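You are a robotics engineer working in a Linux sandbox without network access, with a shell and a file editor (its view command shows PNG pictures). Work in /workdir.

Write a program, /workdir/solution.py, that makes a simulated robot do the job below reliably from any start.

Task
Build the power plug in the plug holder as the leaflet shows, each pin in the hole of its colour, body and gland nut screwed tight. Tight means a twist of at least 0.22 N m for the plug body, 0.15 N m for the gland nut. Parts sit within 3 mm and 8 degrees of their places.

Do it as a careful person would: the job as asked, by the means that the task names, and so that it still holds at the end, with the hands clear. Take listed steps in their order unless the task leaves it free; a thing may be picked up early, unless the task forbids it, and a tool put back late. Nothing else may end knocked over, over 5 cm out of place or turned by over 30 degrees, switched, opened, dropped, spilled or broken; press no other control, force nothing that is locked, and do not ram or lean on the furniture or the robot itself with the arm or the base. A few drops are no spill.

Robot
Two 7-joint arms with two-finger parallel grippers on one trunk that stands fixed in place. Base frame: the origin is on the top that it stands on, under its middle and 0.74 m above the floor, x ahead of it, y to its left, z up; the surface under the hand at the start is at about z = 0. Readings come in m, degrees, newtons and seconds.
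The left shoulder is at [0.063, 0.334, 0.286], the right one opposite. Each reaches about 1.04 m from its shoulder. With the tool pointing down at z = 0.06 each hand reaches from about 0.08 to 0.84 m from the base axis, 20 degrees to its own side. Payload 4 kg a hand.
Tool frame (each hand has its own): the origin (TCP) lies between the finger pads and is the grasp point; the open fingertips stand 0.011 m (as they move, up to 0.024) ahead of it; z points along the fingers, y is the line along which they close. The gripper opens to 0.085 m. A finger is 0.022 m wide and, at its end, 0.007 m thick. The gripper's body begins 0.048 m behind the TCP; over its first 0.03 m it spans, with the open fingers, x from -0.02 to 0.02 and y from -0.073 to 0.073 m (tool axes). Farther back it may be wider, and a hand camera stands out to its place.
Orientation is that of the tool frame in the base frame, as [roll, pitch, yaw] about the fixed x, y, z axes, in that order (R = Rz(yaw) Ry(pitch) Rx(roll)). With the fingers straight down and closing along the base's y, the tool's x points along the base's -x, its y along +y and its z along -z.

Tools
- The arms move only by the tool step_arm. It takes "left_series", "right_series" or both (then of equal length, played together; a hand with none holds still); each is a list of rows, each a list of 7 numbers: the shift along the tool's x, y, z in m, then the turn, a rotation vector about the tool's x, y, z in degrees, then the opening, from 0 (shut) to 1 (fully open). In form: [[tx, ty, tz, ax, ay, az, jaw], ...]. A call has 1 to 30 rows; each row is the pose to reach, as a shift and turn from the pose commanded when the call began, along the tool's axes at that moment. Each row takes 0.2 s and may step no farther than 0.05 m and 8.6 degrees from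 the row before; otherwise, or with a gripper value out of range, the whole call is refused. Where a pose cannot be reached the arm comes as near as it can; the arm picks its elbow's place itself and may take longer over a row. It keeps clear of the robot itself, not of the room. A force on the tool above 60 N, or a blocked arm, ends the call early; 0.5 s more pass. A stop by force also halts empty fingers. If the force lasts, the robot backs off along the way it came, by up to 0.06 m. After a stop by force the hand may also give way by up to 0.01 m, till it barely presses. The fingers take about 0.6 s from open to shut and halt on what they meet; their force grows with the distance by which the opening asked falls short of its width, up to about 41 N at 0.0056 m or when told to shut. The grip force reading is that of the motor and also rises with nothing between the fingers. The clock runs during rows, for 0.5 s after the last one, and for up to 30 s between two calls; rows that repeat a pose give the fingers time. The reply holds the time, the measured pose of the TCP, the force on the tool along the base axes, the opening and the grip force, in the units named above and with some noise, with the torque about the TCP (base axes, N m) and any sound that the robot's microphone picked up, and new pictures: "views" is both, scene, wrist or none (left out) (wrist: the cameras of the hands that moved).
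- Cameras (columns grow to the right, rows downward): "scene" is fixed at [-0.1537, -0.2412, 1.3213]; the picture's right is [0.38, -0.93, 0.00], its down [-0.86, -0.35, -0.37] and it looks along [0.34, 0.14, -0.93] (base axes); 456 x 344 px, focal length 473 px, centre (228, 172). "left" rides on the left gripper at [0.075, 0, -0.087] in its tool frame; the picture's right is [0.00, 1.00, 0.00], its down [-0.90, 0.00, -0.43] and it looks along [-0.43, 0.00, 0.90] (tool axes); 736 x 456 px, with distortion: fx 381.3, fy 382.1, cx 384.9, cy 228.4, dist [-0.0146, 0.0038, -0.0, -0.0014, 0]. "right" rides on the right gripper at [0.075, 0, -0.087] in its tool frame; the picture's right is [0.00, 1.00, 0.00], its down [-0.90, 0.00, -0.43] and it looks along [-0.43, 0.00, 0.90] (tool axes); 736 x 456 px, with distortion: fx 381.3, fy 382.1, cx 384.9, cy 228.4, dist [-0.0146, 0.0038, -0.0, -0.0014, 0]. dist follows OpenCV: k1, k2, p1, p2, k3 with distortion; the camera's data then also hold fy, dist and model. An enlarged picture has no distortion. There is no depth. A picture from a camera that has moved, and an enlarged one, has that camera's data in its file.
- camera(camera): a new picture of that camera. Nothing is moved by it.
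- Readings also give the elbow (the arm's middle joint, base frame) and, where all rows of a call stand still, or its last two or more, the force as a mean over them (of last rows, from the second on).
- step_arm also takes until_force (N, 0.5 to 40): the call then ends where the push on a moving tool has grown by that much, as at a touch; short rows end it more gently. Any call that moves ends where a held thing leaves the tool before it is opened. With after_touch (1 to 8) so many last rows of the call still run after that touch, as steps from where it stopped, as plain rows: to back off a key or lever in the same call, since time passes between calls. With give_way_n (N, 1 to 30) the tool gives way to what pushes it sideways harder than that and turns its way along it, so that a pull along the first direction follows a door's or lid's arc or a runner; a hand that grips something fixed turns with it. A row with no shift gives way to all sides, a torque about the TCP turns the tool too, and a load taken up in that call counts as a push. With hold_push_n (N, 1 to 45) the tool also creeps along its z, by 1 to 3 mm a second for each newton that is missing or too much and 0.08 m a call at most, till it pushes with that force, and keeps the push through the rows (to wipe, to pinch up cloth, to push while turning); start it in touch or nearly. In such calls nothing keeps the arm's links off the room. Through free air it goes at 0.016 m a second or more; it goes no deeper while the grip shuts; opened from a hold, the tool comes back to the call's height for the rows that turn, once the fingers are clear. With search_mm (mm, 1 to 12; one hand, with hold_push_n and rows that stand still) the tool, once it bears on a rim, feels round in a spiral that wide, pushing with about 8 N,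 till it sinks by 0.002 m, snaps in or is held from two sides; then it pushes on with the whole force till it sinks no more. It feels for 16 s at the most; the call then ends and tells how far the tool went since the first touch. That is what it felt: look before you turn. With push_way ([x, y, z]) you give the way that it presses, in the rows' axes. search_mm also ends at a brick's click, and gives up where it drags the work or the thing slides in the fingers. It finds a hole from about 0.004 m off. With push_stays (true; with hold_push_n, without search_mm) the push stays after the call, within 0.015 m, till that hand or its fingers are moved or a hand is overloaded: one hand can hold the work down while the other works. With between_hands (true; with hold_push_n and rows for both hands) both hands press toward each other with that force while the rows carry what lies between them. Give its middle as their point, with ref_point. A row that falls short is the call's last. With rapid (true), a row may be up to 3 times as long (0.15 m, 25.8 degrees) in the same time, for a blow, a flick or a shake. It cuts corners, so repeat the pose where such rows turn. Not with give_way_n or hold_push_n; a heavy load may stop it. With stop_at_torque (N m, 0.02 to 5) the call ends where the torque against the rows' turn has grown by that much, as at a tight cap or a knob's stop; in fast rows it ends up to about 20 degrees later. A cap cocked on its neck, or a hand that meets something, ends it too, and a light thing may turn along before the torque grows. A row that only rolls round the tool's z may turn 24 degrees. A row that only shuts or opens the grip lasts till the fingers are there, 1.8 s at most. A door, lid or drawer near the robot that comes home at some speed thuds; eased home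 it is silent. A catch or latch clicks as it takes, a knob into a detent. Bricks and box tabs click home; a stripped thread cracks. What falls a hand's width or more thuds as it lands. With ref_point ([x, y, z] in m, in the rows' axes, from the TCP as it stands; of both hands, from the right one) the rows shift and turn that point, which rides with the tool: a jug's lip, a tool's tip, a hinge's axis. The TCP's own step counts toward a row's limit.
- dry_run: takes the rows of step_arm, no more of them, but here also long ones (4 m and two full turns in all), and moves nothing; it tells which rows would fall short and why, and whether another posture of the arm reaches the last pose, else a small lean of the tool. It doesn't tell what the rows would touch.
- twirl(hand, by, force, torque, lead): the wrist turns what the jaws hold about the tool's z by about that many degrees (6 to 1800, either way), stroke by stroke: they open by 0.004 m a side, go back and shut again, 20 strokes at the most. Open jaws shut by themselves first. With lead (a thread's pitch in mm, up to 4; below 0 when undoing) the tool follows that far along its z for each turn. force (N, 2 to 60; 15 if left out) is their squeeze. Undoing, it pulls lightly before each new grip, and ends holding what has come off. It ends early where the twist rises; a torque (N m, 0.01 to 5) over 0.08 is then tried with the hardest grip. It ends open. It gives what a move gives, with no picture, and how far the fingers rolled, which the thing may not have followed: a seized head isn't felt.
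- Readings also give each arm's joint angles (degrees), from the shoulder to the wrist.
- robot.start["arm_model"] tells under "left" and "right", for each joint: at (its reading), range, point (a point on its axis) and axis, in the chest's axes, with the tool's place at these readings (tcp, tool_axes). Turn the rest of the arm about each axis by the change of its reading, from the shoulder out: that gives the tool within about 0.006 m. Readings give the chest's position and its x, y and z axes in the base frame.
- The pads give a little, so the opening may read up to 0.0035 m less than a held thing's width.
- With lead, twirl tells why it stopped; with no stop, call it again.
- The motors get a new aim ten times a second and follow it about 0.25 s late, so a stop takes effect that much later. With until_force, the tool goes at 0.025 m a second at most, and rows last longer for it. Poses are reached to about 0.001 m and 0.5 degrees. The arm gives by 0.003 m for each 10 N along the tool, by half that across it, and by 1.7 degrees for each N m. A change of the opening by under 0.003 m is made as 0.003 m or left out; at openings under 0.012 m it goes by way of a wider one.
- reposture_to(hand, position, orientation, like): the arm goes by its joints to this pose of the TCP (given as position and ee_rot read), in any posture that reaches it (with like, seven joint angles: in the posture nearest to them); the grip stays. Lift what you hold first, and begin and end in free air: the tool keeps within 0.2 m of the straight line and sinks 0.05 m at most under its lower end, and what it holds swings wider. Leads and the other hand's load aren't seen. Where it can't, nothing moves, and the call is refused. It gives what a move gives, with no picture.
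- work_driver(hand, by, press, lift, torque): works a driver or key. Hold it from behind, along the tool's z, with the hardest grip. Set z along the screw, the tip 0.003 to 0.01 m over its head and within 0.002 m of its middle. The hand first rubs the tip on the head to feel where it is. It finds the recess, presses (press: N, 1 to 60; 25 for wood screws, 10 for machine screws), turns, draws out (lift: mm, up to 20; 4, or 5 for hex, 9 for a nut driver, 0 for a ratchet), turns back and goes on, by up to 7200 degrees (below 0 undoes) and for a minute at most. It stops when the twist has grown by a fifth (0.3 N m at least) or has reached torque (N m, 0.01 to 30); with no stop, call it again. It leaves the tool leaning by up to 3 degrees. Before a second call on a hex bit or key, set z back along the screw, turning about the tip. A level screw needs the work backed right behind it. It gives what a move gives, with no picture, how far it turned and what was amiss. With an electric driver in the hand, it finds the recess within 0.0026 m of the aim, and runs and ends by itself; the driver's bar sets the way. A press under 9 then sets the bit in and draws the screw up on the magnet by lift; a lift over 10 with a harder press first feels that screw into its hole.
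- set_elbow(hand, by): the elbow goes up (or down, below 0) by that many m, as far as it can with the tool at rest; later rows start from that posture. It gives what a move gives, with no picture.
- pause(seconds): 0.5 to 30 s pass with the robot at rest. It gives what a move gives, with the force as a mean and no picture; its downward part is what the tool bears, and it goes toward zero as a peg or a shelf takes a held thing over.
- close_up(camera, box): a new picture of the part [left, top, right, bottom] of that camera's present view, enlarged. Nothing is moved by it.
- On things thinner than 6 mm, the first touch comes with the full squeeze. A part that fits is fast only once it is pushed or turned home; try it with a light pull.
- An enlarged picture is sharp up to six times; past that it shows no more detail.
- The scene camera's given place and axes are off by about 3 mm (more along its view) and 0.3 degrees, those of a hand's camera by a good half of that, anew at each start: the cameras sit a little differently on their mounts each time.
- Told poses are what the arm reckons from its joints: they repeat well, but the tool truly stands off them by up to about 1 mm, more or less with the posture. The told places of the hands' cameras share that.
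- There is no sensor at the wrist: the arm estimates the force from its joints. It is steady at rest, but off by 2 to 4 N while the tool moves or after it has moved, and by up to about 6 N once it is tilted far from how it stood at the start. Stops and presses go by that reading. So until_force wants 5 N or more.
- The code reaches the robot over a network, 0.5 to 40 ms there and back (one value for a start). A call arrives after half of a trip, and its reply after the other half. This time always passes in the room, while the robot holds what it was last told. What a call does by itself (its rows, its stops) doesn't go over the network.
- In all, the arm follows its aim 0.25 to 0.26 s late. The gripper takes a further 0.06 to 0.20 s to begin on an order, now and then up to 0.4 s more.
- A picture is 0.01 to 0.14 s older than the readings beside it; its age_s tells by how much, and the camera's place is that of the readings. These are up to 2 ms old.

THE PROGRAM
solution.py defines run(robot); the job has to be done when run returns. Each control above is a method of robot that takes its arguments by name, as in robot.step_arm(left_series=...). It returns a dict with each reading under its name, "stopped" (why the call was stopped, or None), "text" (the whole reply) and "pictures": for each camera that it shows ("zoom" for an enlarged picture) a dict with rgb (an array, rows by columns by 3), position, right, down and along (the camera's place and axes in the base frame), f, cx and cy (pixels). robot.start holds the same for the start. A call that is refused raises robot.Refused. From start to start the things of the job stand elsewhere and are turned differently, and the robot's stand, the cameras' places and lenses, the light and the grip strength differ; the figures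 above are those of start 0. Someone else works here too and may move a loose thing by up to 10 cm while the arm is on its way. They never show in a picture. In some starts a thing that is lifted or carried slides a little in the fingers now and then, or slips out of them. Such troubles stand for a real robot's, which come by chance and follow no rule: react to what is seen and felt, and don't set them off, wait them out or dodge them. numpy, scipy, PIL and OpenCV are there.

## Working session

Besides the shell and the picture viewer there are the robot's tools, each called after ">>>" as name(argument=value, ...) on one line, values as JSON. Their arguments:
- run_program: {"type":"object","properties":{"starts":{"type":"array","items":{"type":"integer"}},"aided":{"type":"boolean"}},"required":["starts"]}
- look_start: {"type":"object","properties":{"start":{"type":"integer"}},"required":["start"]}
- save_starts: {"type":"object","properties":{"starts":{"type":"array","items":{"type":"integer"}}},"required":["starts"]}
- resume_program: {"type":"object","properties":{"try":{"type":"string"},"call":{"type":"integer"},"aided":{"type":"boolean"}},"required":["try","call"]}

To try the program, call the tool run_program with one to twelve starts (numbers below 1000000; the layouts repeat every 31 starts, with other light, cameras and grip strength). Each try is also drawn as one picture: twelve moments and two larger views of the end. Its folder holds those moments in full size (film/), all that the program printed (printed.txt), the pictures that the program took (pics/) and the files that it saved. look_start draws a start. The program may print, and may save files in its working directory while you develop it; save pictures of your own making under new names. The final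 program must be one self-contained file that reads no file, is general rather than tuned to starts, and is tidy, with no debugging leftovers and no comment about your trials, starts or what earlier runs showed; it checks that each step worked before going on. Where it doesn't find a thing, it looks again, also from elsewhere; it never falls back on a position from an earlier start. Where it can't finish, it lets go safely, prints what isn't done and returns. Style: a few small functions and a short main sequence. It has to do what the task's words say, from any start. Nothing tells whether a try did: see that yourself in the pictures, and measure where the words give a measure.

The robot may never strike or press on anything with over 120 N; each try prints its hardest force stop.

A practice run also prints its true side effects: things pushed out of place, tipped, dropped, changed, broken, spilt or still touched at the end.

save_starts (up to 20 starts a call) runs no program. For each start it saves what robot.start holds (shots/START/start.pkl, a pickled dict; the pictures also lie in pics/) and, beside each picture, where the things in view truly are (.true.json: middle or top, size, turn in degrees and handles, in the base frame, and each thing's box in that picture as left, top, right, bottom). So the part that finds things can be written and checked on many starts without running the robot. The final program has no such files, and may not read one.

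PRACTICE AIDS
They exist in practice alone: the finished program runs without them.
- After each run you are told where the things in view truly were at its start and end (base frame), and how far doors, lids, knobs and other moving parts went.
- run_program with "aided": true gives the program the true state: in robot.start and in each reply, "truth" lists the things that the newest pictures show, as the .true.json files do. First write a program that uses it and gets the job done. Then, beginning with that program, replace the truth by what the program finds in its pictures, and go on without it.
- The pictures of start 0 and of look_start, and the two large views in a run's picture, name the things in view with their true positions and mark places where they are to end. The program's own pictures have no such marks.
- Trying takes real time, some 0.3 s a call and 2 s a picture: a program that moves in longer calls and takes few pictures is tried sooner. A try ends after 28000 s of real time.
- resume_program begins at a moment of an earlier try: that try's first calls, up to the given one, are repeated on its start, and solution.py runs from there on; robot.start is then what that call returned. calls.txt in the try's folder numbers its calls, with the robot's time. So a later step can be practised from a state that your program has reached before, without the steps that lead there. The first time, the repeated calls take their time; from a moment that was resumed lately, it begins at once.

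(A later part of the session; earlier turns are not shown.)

```bash
cd /workdir && cat src/5_finding.py src/6_hand.py
```

```text
# ---------------------------------------------------------------- finding things on the mat

def silhouette(camera, shape, pose):
    mask = np.zeros(camera.size[::-1], np.uint8)
    for hull in shape.hulls:
        corners = np.clip(camera.pixels(carry(pose, hull)), -3000, 3000)
        cv2.fillConvexPoly(mask, cv2.convexHull(np.int32(16 * corners)), 1, shift=4)
    return mask


def match(view, thing, pose, reach=3, grain=1):
    """How well the thing's colour gives way to the mat at its silhouette, and the pose within reach where it does best.

    Reach and grain are in mm. The score is 1 at best, 0 where the place is hidden, and below 0 where there is only mat."""
    points = carry(pose, thing.shape.hull)
    pixels, middle, reach = view.pixels(points), points.mean(0), reach // grain
    scale = view.pixel_size(middle) / grain
    if scale <= 0 or not view.shows(pixels).any() or np.ptp(pixels) * scale > 2000:
        return 0.0, pose
    size = np.int32(scale * np.ptp(pixels, axis=0)) + 14
    crop = np.array([[scale, 0, 7 - scale * pixels[:, 0].min()], [0, scale, 7 - scale * pixels[:, 1].min()], [0, 0, 1]])
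    inside = silhouette(view.but(lens=crop @ view.lens, size=size), thing.shape, pose)
    depth = cv2.distanceTransform(inside, cv2.DIST_L2, 3) - cv2.distanceTransform(1 - inside, cv2.DIST_L2, 3)
    rim, surround = (depth > 1.2) & (depth < 3), (depth < -1.5) & (depth > -5)
    colour, mat = (cv2.warpAffine(view.masks[name], crop[:2] + [0, 0, reach], size + 2 * reach) for name in (thing.colour, "mat"))
    filled, free, empty = (cv2.matchTemplate(mask, np.float32(band / band.sum()), cv2.TM_CCORR)
                           for mask, band in ((colour, rim), (mat, surround), (mat * (1 - colour), rim)))
    _, score, _, shift = cv2.minMaxLoc(filled * free - 0.7 * empty)
    return score, frame(view.at_height(view.pixels(middle) + (np.array(shift) - reach) / scale, middle[2]) - middle) @ pose


def patches(view, thing, others, bench):
    """The middle, and the doubt about it (mm), of each patch of the thing's colour that the others don't explain."""
    mask = np.uint8(view.masks[thing.colour])
    for other in others:
        mask[binary_dilation(silhouette(view, other.shape, other.pose), iterations=2)] = 0
    off_mat, size = Bench.CELL * distance_transform_edt(~bench.mat), 1000 * np.ptp(thing.shape.hull, axis=0).max()
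    for left, top, width, height, area in cv2.connectedComponentsWithStats(mask)[2][1:]:
        middle = view.at_height([left + width / 2, top + height / 2], 0.015)
        scale = view.pixel_size(middle)
        extent = scale * max(width, height)
        if 0.3 * size < extent < 2.5 * size + 30 and area * scale ** 2 > 4 * size and off_mat[bench.cells(middle)] < 0.07:
            yield middle * [1, 1, 0], int(min(10 + abs(extent - size) / 2, 70))


def laid(shape):
    """The pose of a shape that lies on its side, along x."""
    return lift(shape.radius) @ turn("y", 90) @ lift(-shape.height / 2)


def rests(shape):
    """The poses in which a shape can rest on the mat at the origin."""
    spins = [turn("z", angle) for angle in range(0, 360, 15)]
    if shape in (HOLDER, RACK):
        return spins[:12]
    return spins[:not isinstance(shape, Pin)] + [spin @ laid(shape) for spin in spins if shape.height > shape.radius]


def find(thing, views, bench, least):
    """The pose in which the thing shows best in one view and is not missing in another, or None."""
    found = [(least, None)]
    others = bench.others([thing])
    for view in views:
        for middle, reach in patches(view, thing, others, bench):
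            guesses = [match(view, thing, frame(middle) @ rest, reach, grain=2) for rest in rests(thing.shape)]
            for score, pose in (guesses[0], best(guesses)):
                pivot = frame(carry(pose, (0, 0, thing.shape.height / 2)))
                free = isinstance(thing.shape, Pin) or all(other.gap(pivot[:3, 3]) > 0.004 for other in others)
                if score > 0.15 and free and all(np.linalg.norm(pivot[:3, 3] - miss) > 0.015 for miss in thing.mistaken):
                    pose = best(match(view, thing, nudge([0, 0, 0, 0, 0, angle], pivot) @ pose, 6) for angle in np.arange(-4, 5) / 30)[1]
                    scores = [match(other, thing, pose)[0] for other in views]
                    found.append((max(scores) + min(0, *scores) + 0.04 * (tilt(pose) < 45), pose))
    return best(found)[1]

# ---------------------------------------------------------------- a hand

@dataclass
class Way:
    """Tool poses in a straight run, the last of which a hand can travel to in the given posture."""
    hand: "Hand"
    poses: np.ndarray
    posture: np.ndarray
    cost: float


class Hand:
    CAMERA = frame((0.075, 0, -0.0873)) @ turn("zy", [90, -25.47])
    PARKED = np.radians([50, -26, -45, 49, 76, 112, -32])  # drawn back above its own base

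    def __init__(self, robot, side, bench):
        self.robot, self.side, self.bench, self.reply = robot, side, bench, robot.start
        self.arm = Arm(robot.start["arm_model"][side], np.array(robot.start["chest position"]))
        bench.feet.append(self.arm.base)
        self.lens = Camera(robot.start["pictures"][side], np.eye(4))
        self.aim, self.jaw = self.pose, Fingers.OPEN
        self.mount, self.mount_score = self.CAMERA, 0.3
        self.other = self.way = self.held = self.grasp = None
        self.parked, self.still, self.barred = False, False, []

    pose = property(lambda self: frame(self.reading("position")) @ turn("xyz", self.reading("ee_rot")))
    posture = property(lambda self: np.radians(self.reading("joint angles")))
    opening = property(lambda self: self.reading("opening"))
    fingers = property(lambda self: [(Fingers(self.opening), self.pose)])

    def reading(self, name):
        return self.reply[f"{self.side}_{name}"]

    def astray(self):
        return np.linalg.norm((self.pose - self.aim)[:3, 3])

    # ------------------------------------------------------------ clearance

    def balls(self, posture):
        """Balls that cover the whole arm."""
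        *links, tools = self.arm.links(posture[None])
        return np.vstack([self.arm.column, *(link[0] for link in links), carry_balls(tools[0], Fingers(0.085).balls()[-16:])])

    def gaps(self, postures, balls, other, ignore=()):
        """The arm's distances from the other arm, from itself and from the room; and the tool's from the room."""
        upper, fore, wrist, tools = self.arm.links(postures)
        tool, arm = carry_balls(tools, balls), np.concatenate([upper[:, 2:], fore, wrist], 1)
        front = np.concatenate([wrist, tool], 1)
        own = np.minimum(ball_gap(front, self.arm.column), ball_gap(front[:, 2:], upper))
        apart = ball_gap(np.concatenate([arm, tool], 1), other) - 0.02
        return np.c_[apart, own, self.bench.gap(arm)], self.bench.gap(tool, ignore)

    def ways(self, runs, openings, ignore=()):
        """The best way along each run of tool poses, or None where the arm can't follow it or has no room."""
        runs, ways = np.asarray(runs), [None] * len(runs)
        if not ways:
            return ways
        balls = np.vstack([Fingers(opening).balls() for opening in openings])
        roomy = self.bench.gap(carry_balls(runs, balls), ignore).min((1, 2)) > 0
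        for pose in self.barred:
            roomy &= np.abs(runs[:, 0] - pose).max((1, 2)) > 0.05
        which = np.repeat(np.flatnonzero(roomy), 5)
        if not len(which):
            return ways
        postures, costs = self.arm.guesses(runs[roomy, 0], 5), np.zeros(len(which))
        other = self.other.balls(self.PARKED)
        for step in range(runs.shape[1]):
            postures, good = self.arm.solve(runs[which, step], postures)
            arm, tool = self.gaps(postures, balls, other, ignore)
            tight = np.c_[arm, tool + np.where(balls[:, 3] < 0.01, 0.01, 0)].min(1)
            slack = np.minimum(postures - self.arm.low, self.arm.high - postures).min(1)
            costs = np.maximum(costs, 2 * np.maximum(1 - tight / 0.02, 0) + np.maximum(1 - slack / 0.15, 0))
            good &= (arm[:, 0] > -0.012) & (arm[:, 1:].min(1) > 0.002)
            which, postures, costs = which[good], postures[good], costs[good]
            if not len(which):
                return ways
        costs += 0.5 * np.abs(postures[:, 2]) + 0.04 * np.abs(postures - self.posture).sum(1)
        for best in np.argsort(-costs):
            ways[which[best]] = Way(self, runs[which[best]], postures[best], costs[best])
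        return ways

    def loaded(self):
        """Balls that cover the hand and what it holds, in the tool frame."""
        load = carry(inv(self.grasp), self.held.shape.hull[::3]) if self.held else np.zeros((0, 3))
        return np.vstack([Fingers(self.opening).balls(), np.insert(load, 3, 0.003, axis=1)])

    def keeps_clear(self, postures, margin):
        """Whether all of the arm keeps the margin on the path, or near its ends only gains room."""
        gaps = np.hstack(self.gaps(postures, self.loaded(), self.other.balls(self.other.posture), [self.held]))
        leaving, arriving = np.maximum.accumulate(gaps), np.maximum.accumulate(gaps[::-1])[::-1]
        return (gaps > np.minimum(margin, np.minimum(leaving, arriving) - 0.003)).all()

    def glide(self, way):
        """Tool poses that lead to the way over whatever stands between; a held part stays as low as it can. Or None."""
        postures, balls = np.linspace(self.posture, way.posture, 41), self.loaded()
        tools = self.arm.forward(postures)[2]
        tools[[0, -1]] = self.aim, way.poses[-1]
        detour = self.bench.detour(tools[:, :2, 3], self.held) if self.held else 0
        for bend, margin in itertools.product((1, 0.5, 0) if self.held else [0], (0.02, 0.006)):
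            path = tools.copy()
            path[:, :2, 3] += bend * detour
            run = np.cumsum([0, *np.linalg.norm(np.diff(path[:, :2, 3], axis=0), axis=1)])
            heights, left = path[:, 2, 3], np.arange(len(path))
            heights[1:-1] = 0 if self.held else np.linspace(*heights[[0, -1]], len(path))[1:-1]
            while len(left) and heights.max() < 0.6:
                left = left[self.bench.gap(carry_balls(path[left], balls), [self.held]).min(1) < margin]
                heights[left] += 0.008
            heights[:] = np.max(heights - 1.2 * np.abs(run - run[:, None]), 1)
            solved, good = self.arm.solve(path, postures)
            if not len(left) and good.all() and np.abs(np.diff(solved, axis=0)).max() < 0.5 and self.keeps_clear(solved, 0.005):
                return [*path, way.poses[-1]]
        return None

    def route(self, goal):
        """Postures that lead clear of everything from here to the goal."""
        ends = np.array([self.posture, goal])
        tools = self.arm.forward(ends)[2]
        raised = [self.arm.solve(lift(height) @ tools, ends)[0] for height in (0.06, 0.14, 0.25)]
        stock = self.arm.stock[:4000]
        stock = stock[self.arm.forward(stock)[2][:, 2, 3] > 0.3]
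        detours = stock[np.argsort(np.linalg.norm((stock - ends[:, None]) * [3, 3, 2, 2, 1, 1, 0.5], axis=2).sum(0))[:25]]
        upright = ends * [1, 0, 1, 1, 1, 1, 1]
        routes = [[], *raised, upright[:1], upright, *([a, via, b] for via in detours for a, b in raised[:2])]
        for margin, vias in itertools.product((0.025, 0.008, 0), routes):
            corners = [ends[0], *vias, goal]
            legs = [np.linspace(a, b, 2 + int(np.abs(b - a).max() / 0.04)) for a, b in itertools.pairwise(corners)]
            if self.keeps_clear(np.vstack(legs), margin):
                return corners
        raise Trouble(f"no clear route for the {self.side} arm")

    # ------------------------------------------------------------ moving

    def call(self, tool, **arguments):
        try:
            self.reply = getattr(self.robot, tool)(**arguments)
        except self.robot.Refused as refusal:
            raise Trouble(f"{tool} was refused: {refusal}") from None
        stopped, self.still = self.reply["stopped"], tool == "pause"
        if stopped:
            self.aim = self.pose
        if self.held and not self.held.fills(self.opening):
            part, self.held = self.held, None
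            part.slip(self.pose[:3, 3])
            raise Trouble(f"the {part.name} slipped out of the fingers")
        return stopped

    def step(self, poses, **options):
        rows = [[*change[:3, 3], *rotvec(change), self.jaw / Fingers.OPEN] for change in inv(self.aim) @ poses]
        self.aim = poses[-1]
        return self.call("step_arm", views="none", **{f"{self.side}_series": rows}, **options)

    def move(self, *goals, step=0.04, rest=0, **options):
        """Go straight from goal to goal, and rest for so many rows. Tells whether the tool got there."""
        poses = np.array([*paced(np.array([self.aim, *goals]), step), *rest * goals[-1:]])
        for leg in np.array_split(poses, 1 + len(poses) // 23):
            if self.step(leg, **options) or self.astray() > 0.008:
                self.aim = self.pose
                return False
        return True

    def feel_in(self):
        """Feel round, bearing down lightly, till the held part sinks into its place."""
        self.step(np.array(2 * [self.aim]), hold_push_n=10, search_mm=3, push_way=(-self.aim[2, :3]).tolist())
        self.aim = self.pose

    def grip(self, opening):
        if self.jaw != min(opening, Fingers.OPEN):
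            self.jaw = min(opening, Fingers.OPEN)
            self.move(self.aim, rest=1)

    def let_go(self, opening):
        self.held = None
        self.grip(opening)

    def follow(self, corners, goal=None):
        """Go by the joints through the postures, in stages so short that the tool keeps to that path."""
        stages = np.vstack([np.linspace(a, b, 2 + int(np.abs(b - a)[:6].max() / 0.9))[1:] for a, b in itertools.pairwise(corners)])
        tools = self.arm.forward(stages)[2]
        if goal is not None:
            tools[-1] = goal
        for posture, tool in zip(stages, tools):
            angles = Rotation.from_matrix(tool[:3, :3]).as_euler("xyz", degrees=True)
            stopped = self.call("reposture_to", hand=self.side, position=tool[:3, 3].tolist(), orientation=angles.tolist(),
                                like=np.degrees(posture).tolist())
            if stopped:
                raise Trouble(f"the {self.side} arm was stopped on its way: {stopped}")
            self.aim = tool

    def park(self):
        if not self.parked:
            self.follow(self.route(self.PARKED))
            self.parked = True

    def travel(self, way):
        """Go to the outer end of the way. A way that can't be reached is not planned again."""
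        self.other.park()
        if not self.held:
            self.grip(Fingers.OPEN)
        path = None if self.parked else self.glide(way)
        self.parked, self.way = False, way
        try:
            if not (path and self.move(*path, step=0.025 if self.held else 0.045)):
                self.follow(self.route(way.posture), way.poses[-1])
        except Trouble:
            self.barred.append(way.poses[0])
            raise

    # ------------------------------------------------------------ looking

    def camera(self, tool):
        return self.lens.but(pose=tool @ self.mount)

    def settle(self):
        """Come to rest, and reckon from the measured pose if the aim has strayed from it."""
        if not self.still:
            self.call("pause", seconds=0.5)
        if self.astray() > 0.0015:
            self.aim = self.pose

    def glance(self):
        """The whole picture of the hand's camera. With the fingers open, it also tells how the camera sits."""
        self.settle()
        view = View(self.robot.camera(camera=self.side)["pictures"][self.side], self.CAMERA)
        if self.opening > Fingers.OPEN - 0.001:
            score, motion = fit(view, [(Bare(Fingers(Fingers.OPEN)), np.eye(4))], view.pose, [1.5, 1.5, 2, 0.12, 0.12, 0.12])
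            if score > self.mount_score:
                self.mount, self.mount_score = inv(motion) @ self.CAMERA, score
        return view.but(pose=self.pose @ self.mount)

    def look(self, shape, pose, margin=0.008):
        """An enlarged picture of a shape."""
        self.settle()
        camera = self.camera(self.pose)
        pixels, margin = camera.pixels(carry(pose, shape.hull)), 1000 * margin / camera.pixel_size(pose[:3, 3])
        corner = np.clip(pixels.min(0) - margin, 0, camera.size - 40)
        box = np.r_[corner, np.clip(pixels.max(0) + margin, corner + 40, camera.size)].astype(int).tolist()
        return View(self.robot.close_up(camera=self.side, box=box)["pictures"]["zoom"], camera.pose)
```

```bash
cd /workdir && cat src/7_job.py
```

```text
# ---------------------------------------------------------------- the plug

@dataclass(eq=False)
class Part(Thing):
    """A part of the plug. Heights are above its own bottom."""
    width: float  # between the fingers
    hold: float  # how far down the fingers take it
    base: Thing  # what it goes onto
    seat: np.ndarray  # its pose on the base
    clear: float  # how far down there is room for the fingers once it is seated
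    slack: float  # so far above its seat it has surely entered
    spins: int = 0  # in how many turns it fits; 0 for any
    thread: tuple = None  # lead (mm), travel and twist
    last_seen = None
    misses, play = 0, 0.016
    fell = verified = upset = on_plug = tight = False

    is_pin = property(lambda self: isinstance(self.shape, Pin))
    lying = property(lambda self: 45 < tilt(self.pose) < 135)
    on_mat = property(lambda self: carry(self.pose, self.shape.hull)[:, 2].min() < 0.004)
    loose = property(lambda self: self.width + self.play)
    place = property(lambda self: self.base.pose @ self.seat @ lift(-self.thread[1] if self.tight else 0))

    def fills(self, opening):
        return 0.4 * self.width < opening < self.width + 0.005

    def lose(self, point):
        self.pose, self.last_seen, self.fell, self.verified, self.on_plug = None, point, True, False, False

    def slip(self, point):
        """The part left the fingers at the point. It may have dropped into its place, or a pin back into the rack."""
        there, back = (np.linalg.norm((pose[:3, 3] - point)[:2]) < 0.04 for pose in (self.place, self.pose))
        if there:
            self.pose, self.on_plug = self.place, True
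        elif not (back and self.is_pin):
            self.lose(point)

    def grasps(self, lean):
        """Tool poses with that lean that take the part as it lies."""
        if self.lying:
            spots = carry(self.pose, [(0, 0, z) for z in ((0.076, 0.048, 0.03, 0.012) if self.is_pin else [self.hold + 0.005])])
            spots[:, 2] = np.maximum(spots[:, 2] - 0.008, 0.001)
            yaws = np.degrees(np.arctan2(self.pose[1, 2], self.pose[0, 2])) + np.array([0, 180])
        else:
            spots = carry(self.pose, [(0, 0, self.hold if tilt(self.pose) < 90 else min(0.016, self.shape.height - 0.003))])
            yaws = [heading(self.pose) + yaw for yaw in range(0, 360, 15) if self.shape is not CARRIER or abs(wrap(yaw, 180)) <= 45]
        corner = frame((-0.007 * np.sign(lean), 0.0268 * (self.shape is RING), -Fingers(self.width).tip))
        return [frame(spot) @ lift(0.004 * abs(np.sin(np.radians(lean)))) @ pointing(yaw, lean) @ corner for spot in spots for yaw in yaws]

    def lowest(self, grasp):
        """The height of the fingertips' lowest corner on the part."""
        return carry(grasp, [(x, 0, Fingers(self.width).tip) for x in (-0.01, 0.01)])[:, 2].min()

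    def seatable(self, grasp):
        return abs(lean_of(grasp)) < 65 and self.clear - self.lowest(grasp) < self.slack - 0.001


def plug(holder):
    """The parts in the leaflet's order."""
    shell = Part("shell", SHELL, "red", 0.0587, 0.032, holder, lift(0.010), 0.024, 0.003, spins=1)
    carrier = Part("carrier", CARRIER, "light", 0.0449, 0.021, shell, lift(0.044), 0.018, 0.009, spins=1)
    pins = [Part(f"{colour} pin", shape, "any", 0.0108, shape.height - 0.017, carrier,
                 frame(np.r_[hole, 50.5] / 1000) @ lift(-shape.height), shape.height + 0.002, 0.038)
            for colour, hole, shape in zip(PIN_COLOURS, HOLES, [EARTH_PIN] + 4 * [PIN])]
    body = Part("body", BODY, "light", 0.0583, 0.023, shell, lift(0.061), 0, 0.003, thread=(3, 0.006, 0.45))
    return [shell, carrier, *pins,
            Part("retainer", RETAINER, "yellow", 0.0484, 0.0025, carrier, lift(0.032), -0.01, 0.005, spins=5),
            Part("ring", RING, "yellow", 0.005, 0.003, shell, lift(0.047), 0.05, 0.055),
            body,
            Part("cage", CAGE, "light", 0.0275, 0.018, body, lift(0.064), 0.013, 0.009),
            Part("grommet", GROMMET, "black", 0.0268, 0.017, body, lift(0.072), 0.014, 0.009),
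            Part("nut", NUT, "red", 0.0449, 0.012, body, lift(0.0745), 0, 0.003, thread=(2.5, 0.0065, 0.35))]


def lean_of(tool):
    return np.degrees(np.arctan2(-tool[2, 0], -tool[2, 2]))


def yaw_of(tool):
    return np.degrees(np.arctan2(-tool[0, 1], tool[1, 1]))


def awkwardness(lean):
    return 0.03 * abs(lean) + 0.01 * max(lean, 0)


def cheapest(ways):
    return min(filter(None, ways), key=lambda way: way.cost, default=None)


def flipped(shape, pose):
    return pose @ lift(shape.height) @ turn("x", 180)


def hooked(bearing):
    """The pose of a ring, on its seat, that hangs on the shell's neck with its high side at the bearing."""
    return turn("z", bearing) @ frame((-0.0013, 0, 0.012)) @ turn("y", -14) @ lift(-0.004)


def stripes(view, cage):
    """How strongly the near wall of the cage is striped towards its top."""
    eye = carry(inv(cage), view.eye)
    angles = np.arctan2(eye[1], eye[0]) + np.linspace(-1, 1, 60)
    band = np.c_[0.014 * np.cos(angles), 0.014 * np.sin(angles), 0.0195 + 0 * angles]
    return np.abs(np.diff(sample(view.rgb, view.pixels(carry(cage, band))).mean(1))).sum()


def keyed_by_colour(view, carrier):
    """The carrier's pose, turned by so many holes that their colours agree."""
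    costs = colour_costs(view, carry(carrier, np.array([circle(6.3, 30, *hole)[:, 0] for hole in HOLES]) / 1000))
    return carrier @ turn("z", 72 * np.argmin([np.trace(np.roll(costs, -step, 0)) for step in range(5)]))


# ---------------------------------------------------------------- the job

class Job:
    VIEWPOINTS = [(0.28, -0.26, 180), (0.08, -0.14, 0), (0.28, 0.26, 180), (0.08, 0.14, 0), (0.16, 0.42, -120),
                  (0.3, 0, 180), (0.3, 0.42, -120), (0.16, -0.42, 120), (0.2, 0.1, 90), (0.2, -0.1, -90)]
    LEANS = (0, -15, 15, -30, 30, -45, 45, -60, 60)

    def __init__(self, robot):
        self.holder, self.rack = Thing("holder", HOLDER, "light"), Thing("rack", RACK, "light")
        self.parts, self.stack = plug(self.holder), [self.holder]
        self.bench = Bench([self.holder, self.rack, *self.parts])
        left, right = self.hands = [Hand(robot, side, self.bench) for side in ("left", "right")]
        left.other, right.other = right, left

    pieces = property(lambda self: [(thing.shape, thing.pose) for thing in self.stack])
    top = property(lambda self: max(thing.pose[2, 3] + thing.shape.height for thing in self.stack))

    def reach(self, runs, openings, ignore=(), extra=0):
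        """Bring whichever hand does it best to any of the runs, each of which may cost extra. Gives the way."""
        ways = []
        for hand in self.hands:
            for way, cost in zip(hand.ways(runs, openings, ignore), np.broadcast_to(extra, len(runs))):
                if way:
                    way.cost += cost + 0.4 * hand.parked
                    ways.append(way)
        if not ways:
            raise Trouble("neither hand has room there")
        way = cheapest(ways)
        way.hand.travel(way)
        return way

    # ------------------------------------------------------------ finding

    def aim_camera(self, point, yaw, distance=0.5, leans=(-25, 0)):
        """Bring a hand's camera to look at the point, if possible with that yaw and the first lean."""
        turns, leans = np.array(list(itertools.product(range(-180, 180, 20), leans))).T
        back = frame(-carry(Hand.CAMERA, (0, 0, distance)))
        runs = [[frame(point) @ pointing(yaw + angle, lean) @ back] for angle, lean in zip(turns, leans)]
        return self.reach(runs, [Fingers.OPEN], extra=0.015 * np.abs(turns) + 0.04 * np.abs(leans - leans[0])).hand

    def search(self, things, viewpoints, first=1):
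        """Look down from one viewpoint after another, the first few at least, till all things are found. Gives the views."""
        views = []
        for count, (x, y, yaw) in enumerate(viewpoints, 1):
            try:
                views.append(self.aim_camera((x, y, 0), yaw).glance())
                self.bench.note(views[-1])
            except Trouble as trouble:
                print(f"No look at [{x:.2f}, {y:.2f}]: {trouble}.")
            for thing in things * (count >= first):
                if thing.pose is None:
                    thing.pose = find(thing, views, self.bench, least=0.6 - 0.03 * (count - first))
            if all(thing.pose is not None for thing in things):
                break
        self.bench.chart()
        return views

    def survey(self):
        """Find all things, the holder's mark, and which pin stands where in the rack."""
        for hand in self.hands:
            x, y, z = hand.aim[:3, 3]
            hand.move(frame((x - 0.1, np.clip(y, -0.36, 0.36), z + 0.1), hand.aim[:3, :3]))
            hand.glance()
        loose = sorted((part for part in self.parts if not part.is_pin), key=lambda part: -part.shape.height)
        things = [self.holder, self.rack, *loose]
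        views = self.search(things, self.VIEWPOINTS, first=5)
        for thing in things:
            if thing.pose is None:
                raise Trouble(f"the {thing.name} can't be found")
        sides, mark = [self.holder.pose, self.holder.pose @ turn("z", 180)], circle(3, 10, x=43.3)[:, 0] / 1000
        self.holder.pose = max(sides, key=lambda pose: sum(sample(view.masks["yellow"], view.pixels(carry(pose, mark))).sum() for view in views))
        self.read_rack()

    def read_rack(self):
        for yaw in (180, 0, 90):
            hand = self.aim_camera(self.rack.centre + [0, 0, 0.04], heading(self.rack.pose) + yaw, 0.28, leans=[0])
            view = hand.look(RACK, self.rack.pose @ lift(0.03), margin=0.03)
            pieces = [(RACK, self.rack.pose), *((PIN, self.rack.pose @ socket) for socket in SOCKETS)]
            score, motion = fit(view, pieces, self.rack.pose, [4, 4, 1, 0.2, 0.2, 3], hand.fingers)
            if score > 0.3:
                self.rack.pose = motion @ self.rack.pose
                poses = [self.rack.pose @ socket for socket in SOCKETS]
                fronts = [0.0053 * (view.eye - pose[:3, 3]) / np.linalg.norm((view.eye - pose[:3, 3])[:2]) * [1, 1, 0] for pose in poses]
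                sleeves = [carry(pose, np.linspace((0, 0, 0.069), (0, 0, 0.079), 9)) + front for pose, front in zip(poses, fronts)]
                pins = [part for part in self.parts if part.is_pin]
                for socket, colour in zip(*linear_sum_assignment(colour_costs(view, np.array(sleeves)))):
                    pins[colour].pose = poses[socket]
                return
        raise Trouble("the pins don't show in the rack")

    def sight(self, hand, part, afresh):
        """Measure a loose part closely; afresh, also which way round it is. Tells whether it is there."""
        view, shape = hand.look(part.shape, part.pose, margin=0.012), part.shape
        hiding = hand.fingers + [(RACK, self.rack.pose)] + self.pieces * (not part.on_mat)
        poses = [part.pose] + [flipped(shape, part.pose)] * int(afresh and part.fell and shape.height > shape.radius)
        spread = [1, 5, 5, 8, 4, 0.01] if part.lying else [5, 5, 1, 0.3, 0.3, 8 if part.spins else 0.01]
        if part.lying and abs(part.pose[2, 1]) > 0.7:
            spread = [5, 1, 5, 4, 8, 0.01]
        fits = [measure(view, shape, [pose], spread, hiding) for pose in poses]
        if afresh and part.spins:
            fits = [measure(view, shape, likely_spins(view, shape, pose, hiding), [1, 1, 1, 0.3, 0.3, 4], hiding) for _, pose in fits]
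        score, pose = best(fits)
        if score < 0.25 or part.on_mat and match(view, part, pose)[0] < 0.3:
            return False
        if shape is CARRIER and tilt(pose) < 45:
            pose = keyed_by_colour(view, pose)
        if shape is CAGE:
            pose = max(pose, flipped(shape, pose), key=lambda pose: stripes(view, pose))
        part.pose, part.verified = pose, True
        return True

    def sight_stack(self, hand, hiding=()):
        """Measure the holder with all that is in it."""
        view = hand.look(HOLDER, self.holder.pose @ np.diag([0.8, 0.8, self.top / HOLDER.height, 1]), margin=0.004)
        score, motion = fit(view, self.pieces, self.holder.pose, [3, 3, 1, 0.2, 0.2, 2], [*hand.fingers, *hiding])
        if score < 0.25:
            hand.barred.append(hand.way.poses[0])
            raise Trouble("the plug doesn't show in the holder")
        for thing in self.stack:
            thing.pose = motion @ thing.pose
        return view, motion

    def sight_held(self, hand, part):
        """Measure how the part sits in the fingers, where it may have slid or swung."""
        pose = hand.pose @ inv(hand.grasp)
        view, hiding = hand.look(part.shape, pose, margin=0.012), hand.fingers + self.pieces
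        pivot = frame(carry(hand.pose, (0, 0, Fingers(part.width).tip - 0.008)), hand.pose[:3, :3])
        fits = []
        for slide, swing in ((0, 0), (0.004, 0), (0.008, 0), (0.002, 0.12), (0.002, -0.12)):
            start, doubt = lift(-slide) @ nudge([0, 0, 0, 0, swing, 0], pivot) @ pose, 2 if slide else 1
            score, motion = fit(view, [(part.shape, start)], pivot, doubt * np.array([1.5, 0.5, 1.5, 0.3, 2, 2 if part.spins else 0.3]), hiding)
            fits.append((score - 0.05 * doubt, motion @ start))
        score, pose = best(fits)
        if score < 0.2:
            raise Trouble(f"the {part.name} doesn't show in the fingers")
        hand.grasp = inv(pose) @ hand.pose
        return pose

    # ------------------------------------------------------------ planning

    def rise(self, part, grasp):
        """How far above its seat the part is clear of the plug, and the fingers are clear of the seated part."""
        return 0.012 + max(self.top - part.place[2, 3], part.shape.height - part.lowest(grasp))

    def placings(self, hand, part, grasps):
        """For each grasp, the best way to seat the part: from beside the plug, where the camera sees both, over it and down."""
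        spins = [turn("z", angle) for angle in range(0, 360, 360 // part.spins if part.spins else 15)]
        top, runs = np.r_[self.holder.pose[:2, 3], self.top], []
        for grasp in grasps:
            column, row = np.int32(hand.lens.size * [0.52, 0.27])
            if silhouette(hand.camera(grasp), part.shape, np.eye(4))[:row + 20, column].any():
                column *= 0.45
            for spin in spins:
                seated = part.place @ spin @ grasp
                above = lift(self.rise(part, grasp)) @ seated
                aside = top - hand.camera(above).at_height((column, row), self.top)
                runs.append([lift(max(0, part.clear - part.lowest(grasp))) @ seated, above, frame(aside / 2) @ above, frame(aside) @ above])
        ways = hand.ways(runs, [part.width, Fingers.OPEN], [*self.stack, part])
        return [cheapest(ways[start:start + len(spins)]) for start in range(0, len(ways), len(spins))]

    def settings(self, hand, part, grasp):
< truncated lines 277-284 >
            way = abs(lean_of(tool)) < 65 and cheapest(hand.ways(runs, [part.width, part.loose], [part]))
            if way:
                way.cost += 6 * (tilt(pose) > 45)
                return way
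        return None

    def pickings(self, hand, part, lean):
        """The ways to take the part with that lean, the best first."""
        top, runs = carry(part.pose, part.shape.hull)[:, 2].max(), []
        for tool in part.grasps(lean):
            near = lift(top + 0.02 - carry(tool, (0, 0, Fingers(part.width).tip))[2]) @ tool
            runs.append([tool, lift(0.015) @ tool, near, near @ lift(-0.07)])
        ignore = [part] if part.on_mat else [part, *self.stack]
        return sorted(filter(None, hand.ways(runs, [part.width, part.loose], ignore)), key=lambda way: way.cost)

    def plan(self, part):
        """The best way to take the part so that it can be seated, or else so that it can be set down in a better place."""
        plans, ways = [], []
        for lean, hand in itertools.product(self.LEANS, self.hands):
            if plans and min(cost for cost, _ in plans) < awkwardness(lean) + 1.2 and not part.lying:
                break
            picks = self.pickings(hand, part, lean)[:None if part.spins or part.lying else 2]
            ways += [(way.cost + awkwardness(lean), way) for way in picks[:1]]
            picks = [way for way in picks if part.seatable(inv(part.pose) @ way.poses[0]) and not (part.spins and part.lying)]
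            for pick, placing in zip(picks, self.placings(hand, part, [inv(part.pose) @ way.poses[0] for way in picks])):
                if placing:
                    cost = pick.cost + placing.cost + 0.2 * hand.parked + awkwardness(lean) / 2 + awkwardness(lean_of(placing.poses[0]))
                    plans.append((cost + 0.1 * np.abs(placing.posture - pick.posture).max() * (part.spins == 1), pick))
        for cost, pick in ways if not plans else ():
            setting = self.settings(pick.hand, part, inv(part.pose) @ pick.poses[0])
            if setting:
                plans.append((cost + setting.cost, pick))
        return min(plans, key=lambda plan: plan[0], default=(0, None))[1]

    # ------------------------------------------------------------ handling

    def dismiss(self, part):
        """The part is not where it was thought to be."""
        if not part.verified:
            part.mistaken += (part.centre,)
        part.lose(part.centre)

    def find_again(self, part):
        """Look for a lost part, first where it was last seen. If it shows only vaguely, push that into the open."""
        views = self.search([part], [(*part.last_seen[:2], 180), (*part.last_seen[:2], 0), *self.VIEWPOINTS])
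        if part.pose is None:
            part.mistaken = ()
            part.pose = find(part, views, self.bench, least=0.15)
            if part.pose is not None:
                self.shove(part)
            raise Trouble(f"the {part.name} can't be found")

    def shove(self, part):
        """Push a part along the mat to where there is room to take it, with the fingers shut."""
        lanes = [(frame(part.centre * [1, 1, 0]) @ turn("z", bearing), length) for bearing in range(0, 360, 15) for length in (0.06, 0.11, 0.17)]
        goals = np.array([carry(lane, (length, 0, 0)) for lane, length in lanes])
        tools = [(frame((0, side, 0.002 + abs(lean) / 5000)) @ pointing(yaw, lean) @ lift(-Fingers(0).tip), 50 * abs(side) + awkwardness(lean))
                 for side in (0, -0.007, 0.007) for yaw in range(0, 360, 90) for lean in (0, -12, 12, -45, 45)]
        runs, costs = [], []
        for (lane, length), room, inland in zip(lanes, self.bench.room(goals, [part]), self.bench.room(goals, self.bench.things)):
            back = carry(inv(lane) @ part.pose, part.shape.hull)[:, 0].min() - 0.025
            track = lane @ [*(frame((x, 0, 0)) for x in np.linspace(length - 0.03, back, 6)), frame((back, 0, 0.04)), frame((back, 0, 0.1))]
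            for tool, cost in tools if inland > 0.03 else ():
                runs.append(track @ tool)
                costs.append(cost + 10 * length - 100 * min(room, 0.05))
        self.dismiss(part)
        way = self.reach(runs, [0], extra=costs)
        hand, (end, *_, start, _, _) = way.hand, way.poses
        hand.grip(0)
        if hand.move(start, until_force=10, step=0.005) and hand.move(end, until_force=10, step=0.005):
            part.last_seen = end[:3, 3]
        hand.move(hand.aim @ lift(-0.08), step=0.02)

    def pick(self, part):
        """Look at the part from far and from near. If it lies as planned, take it."""
        way, planned = self.plan(part), part.pose
        if not way and part.play > 0.008:
            part.play = 0.008
            return None
        if not way:
            there = self.sight(self.aim_camera(part.centre, 180, 0.25), part, True)
            return self.shove(part) if there else self.dismiss(part)
        hand, (tool, _, near, _) = way.hand, way.poses
        hand.travel(way)
        for afresh in (True, False):
            if not afresh:
                hand.move(near)
            if not self.sight(hand, part, afresh):
                return self.dismiss(part)
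            if part.spins > 1:
                part.pose = part.pose @ turn("z", -72 * round(heading(inv(planned) @ part.pose) / 72))
            change = inv(planned) @ part.pose
            if np.linalg.norm(change[:3, 3]) > 0.006 or np.linalg.norm(rotvec(change)) > 8:
                return None
        tool, near = part.pose @ inv(planned) @ [tool, near]
        hand.jaw = part.loose
        hand.move(near, rest=2)
        hand.move(tool, until_force=10, step=0.005)
        if np.linalg.norm((hand.pose - tool)[:3, 3]) < 0.003:
            hand.grip(0)
            if part.fills(hand.opening):
                hand.held, hand.grasp, part.upset, part.misses = part, inv(part.pose) @ hand.pose, part.lying, 0
            else:
                hand.grip(part.loose)
        hand.move(near, step=0.02)
        if not hand.held:
            hand.barred.append(way.poses[0])
            raise Trouble(f"the fingers missed the {part.name}")

    def put(self, hand, part):
        """Put the held part on the plug; if this grasp won't do for that, set it down to take it anew."""
        fit_for_it = part.misses < 3 and part.seatable(hand.grasp) and not (part.spins and part.upset)
        way = fit_for_it and self.placings(hand, part, [hand.grasp])[0]
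        part.misses += 1
        if way:
            hand.travel(way)
            self.insert(hand, part)
        else:
            self.set_down(hand, part)

    def insert(self, hand, part):
        """Measure the held part and its place, lower it in, and let go if it has entered."""
        held = self.sight_held(hand, part)
        view, _ = self.sight_stack(hand, [(part.shape, held)])
        hiding = [piece for piece in self.pieces if piece[1] is not part.base.pose] + hand.fingers + [(part.shape, held)]
        score, pose = measure(view, part.base.shape, [part.base.pose], [0.5, 0.5, 0.2, 0.05, 0.05, 2], hiding)
        place = (pose if score > 0.3 else part.base.pose) @ part.seat
        spin = heading(inv(place) @ held)
        seated = place @ turn("z", spin - wrap(spin, 360 / part.spins) if part.spins else spin) @ hand.grasp
        above = lift(self.rise(part, hand.grasp)) @ seated
        hand.move(above, step=0.02)
        hand.move(lift(max(-0.003, part.clear - part.lowest(hand.grasp))) @ seated, until_force=10, step=0.004)
        if (hand.pose - seated)[2, 3] > part.slack:
            hand.feel_in()
        if (hand.pose - seated)[2, 3] < part.slack:
            hand.let_go(part.loose)
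            part.pose, part.on_plug, hand.jaw = place, True, Fingers.OPEN
        hand.move(above, step=0.02)
        if hand.held:
            raise Trouble(f"the {part.name} didn't go in")

    def set_down(self, hand, part):
        way = self.settings(hand, part, hand.grasp)
        if not way:
            raise Trouble(f"there is no room to set the {part.name} down")
        hand.travel(way)
        down = lift(-0.002) @ way.poses[-2]
        hand.move(lift(-0.003) @ down, until_force=8, step=0.003)
        hand.let_go(part.loose)
        part.pose = down @ inv(hand.grasp)
        hand.move(lift(0.08) @ down, step=0.02)

    def over_plug(self, part, runs, openings=(Fingers.OPEN,), extra=0):
        """Bring a hand over the part on the plug along the best of the runs. Gives the hand, and the run as measured from there."""
        way = self.reach(runs, openings, [*self.stack, part], extra)
        motion = self.sight_stack(way.hand, [(part.shape, part.pose)])[1]
        part.pose = motion @ part.pose
        return way.hand, motion @ way.poses

    def check(self, part):
        """Measure the part on the plug, from another side after each miss. Tells whether it sits in its place."""
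        swing = 90 * (part.misses > 1)
        yaws, yaw = np.arange(0, 360, 15), next(yaw_of(hand.aim) for hand in self.hands if not hand.parked)
        spot = frame((*self.holder.pose[:2, 3], max(self.top, part.place[2, 3] + part.shape.height) + 0.04))
        hand, _ = self.over_plug(part, [[spot @ pointing(yaw + angle, 0)] for angle in yaws], extra=0.02 * np.maximum(swing - np.abs(wrap(yaws)), 0))
        view = hand.look(part.shape, part.place @ lift(0.005), margin=0.012)
        if part.shape is RING:
            poses, spread = [part.place @ hooked(bearing) for bearing in range(0, 360, 45)], [0.7, 0.7, 2, 4, 4, 0.01]
        else:
            poses, spread = [part.place @ lift(height) for height in (0.008, 0.018)], [1, 1, 3, 1, 1, 3 if part.spins else 0.01]
        seated, raised = (measure(view, part.shape, some, spread, hand.fingers + self.pieces) for some in ([part.place], poses))
        score, part.pose = best([(seated[0] + 0.03, seated[1]), raised])
        if score < (0.25 if part.shape is CAGE else 0.38):
            part.lose(part.place[:3, 3])
            raise Trouble(f"the {part.name} doesn't show on the plug")
        change = inv(part.place) @ part.pose
        return abs(change[2, 3]) < 0.0025 and tilt(change) < 4

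    def unhook(self, ring):
        """Stroke the low side of a ring that hangs on the shell's neck upwards, so that it comes level and drops."""
        low = np.degrees(np.arctan2(ring.pose[1, 2], ring.pose[0, 2]))
        half, tip = Fingers.OPEN / 2, Fingers(Fingers.OPEN).tip
        path = [(0.025, 0.002), (0.033, 0.002), (half, 0.002), (half, 0.08)]
        runs = [[frame(ring.place[:3, 3]) @ turn("z", low) @ frame((radius - half, 0, height + tip)) @ pointing(yaw, 0)
                 for radius, height in path] for yaw in (-90, 90)]
        hand, (pressed, near, beside, above) = self.over_plug(ring, runs)
        if hand.move(beside, until_force=10, step=0.005):
            hand.move(near, step=0.005)
            hand.move(pressed, until_force=10, step=0.001)
            touching = frame((pressed - near)[:3, 3] / 16) @ hand.aim
            hand.move(touching, lift(0.012) @ touching, step=0.001)
            hand.move(lift(0.012) @ beside, step=0.004)
        hand.move(above)

    def press_home(self, ring):
        """Press the ring down onto the shoulder with both fingertips. Tells whether it got there."""
        opening = 0.0545
        home = frame(ring.place[:3, 3]) @ lift(RING.height + Fingers(opening).tip)
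        runs = [[home @ lift(height) @ pointing(yaw, 0) for height in (0, 0.07)] for yaw in range(0, 360, 15)]
        hand, (home, above) = self.over_plug(ring, runs, [opening, Fingers.OPEN])
        hand.grip(opening)
        hand.move(lift(-0.003) @ home, until_force=10, step=0.004)
        there = (hand.pose - home)[2, 3] < 0.002
        hand.move(above, step=0.02)
        return there

    def screw(self, part):
        """Turn the part home, in short strokes so that the hand's camera stays clear."""
        lead, _, twist = part.thread
        grip = frame(part.pose[:3, 3]) @ lift(part.hold + Fingers(part.width).tip)
        runs = [[*(grip @ pointing(yaw - angle, 0) for angle in (90, 45, -10, 0)), lift(part.shape.height + 0.01) @ grip @ pointing(yaw, 0)]
                for yaw in range(0, 360, 15)]
        hand, (*_, start, above) = self.over_plug(part, runs, [part.width, part.loose])
        hand.jaw = part.loose
        hand.move(start, until_force=10, step=0.005)
        for _ in range(24):
            stopped = hand.call("twirl", hand=hand.side, by=75, force=20, torque=twist, lead=lead)
            hand.aim, part.tight = hand.pose, "rose to the torque" in (stopped or "")
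            hand.move(frame((*start[:2, 3], hand.pose[2, 3]), start[:3, :3]))
            if part.tight:
                break
        hand.jaw = Fingers.OPEN
        hand.move(above)

    def finish(self, part):
        """Look at a part that is on the plug and do what it still needs. Tells whether it needed nothing."""
        seated = self.check(part)
        if part.shape is RING and tilt(part.pose) < 11:
            part.misses += 1
            if self.press_home(part):
                part.pose = part.place
                return True
        elif seated and (part.tight or not part.thread):
            return True
        elif seated:
            self.screw(part)
        elif part.shape is RING:
            self.unhook(part)
        elif part.tight:
            raise Trouble(f"the {part.name} is tight but not home")
        else:
            part.on_plug = False
            raise Trouble(f"the {part.name} doesn't sit in its place")
        return False

    def build_in(self, part):
        """Take whichever step the part needs next, till it is in its place."""
        troubles = []
        for _ in range(40):
            try:
                hand = next((hand for hand in self.hands if hand.held), None)
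                if hand:
                    self.put(hand, part)
                elif part.pose is None:
                    self.find_again(part)
                elif not part.on_plug:
                    self.pick(part)
                elif self.finish(part):
                    return self.stack.append(part)
            except Trouble as trouble:
                if troubles.count(str(trouble)) > 3:
                    raise
                troubles.append(str(trouble))
                print(f"Trying again: {trouble}.")
        raise Trouble(f"the {part.name} could not be built in")

    def withdraw(self):
        for hand in self.hands:
            try:
                if hand.held:
                    self.set_down(hand, hand.held)
                hand.park()
            except Trouble as trouble:
                print(f"The {hand.side} hand stays where it is: {trouble}.")


def run(robot):
    job = Job(robot)
    try:
        job.survey()
        for part in job.parts:
            job.build_in(part)
    except Trouble as trouble:
        print(f"Not done: {', '.join(part.name for part in job.parts if part not in job.stack)}, because {trouble}.")
    job.withdraw()
```

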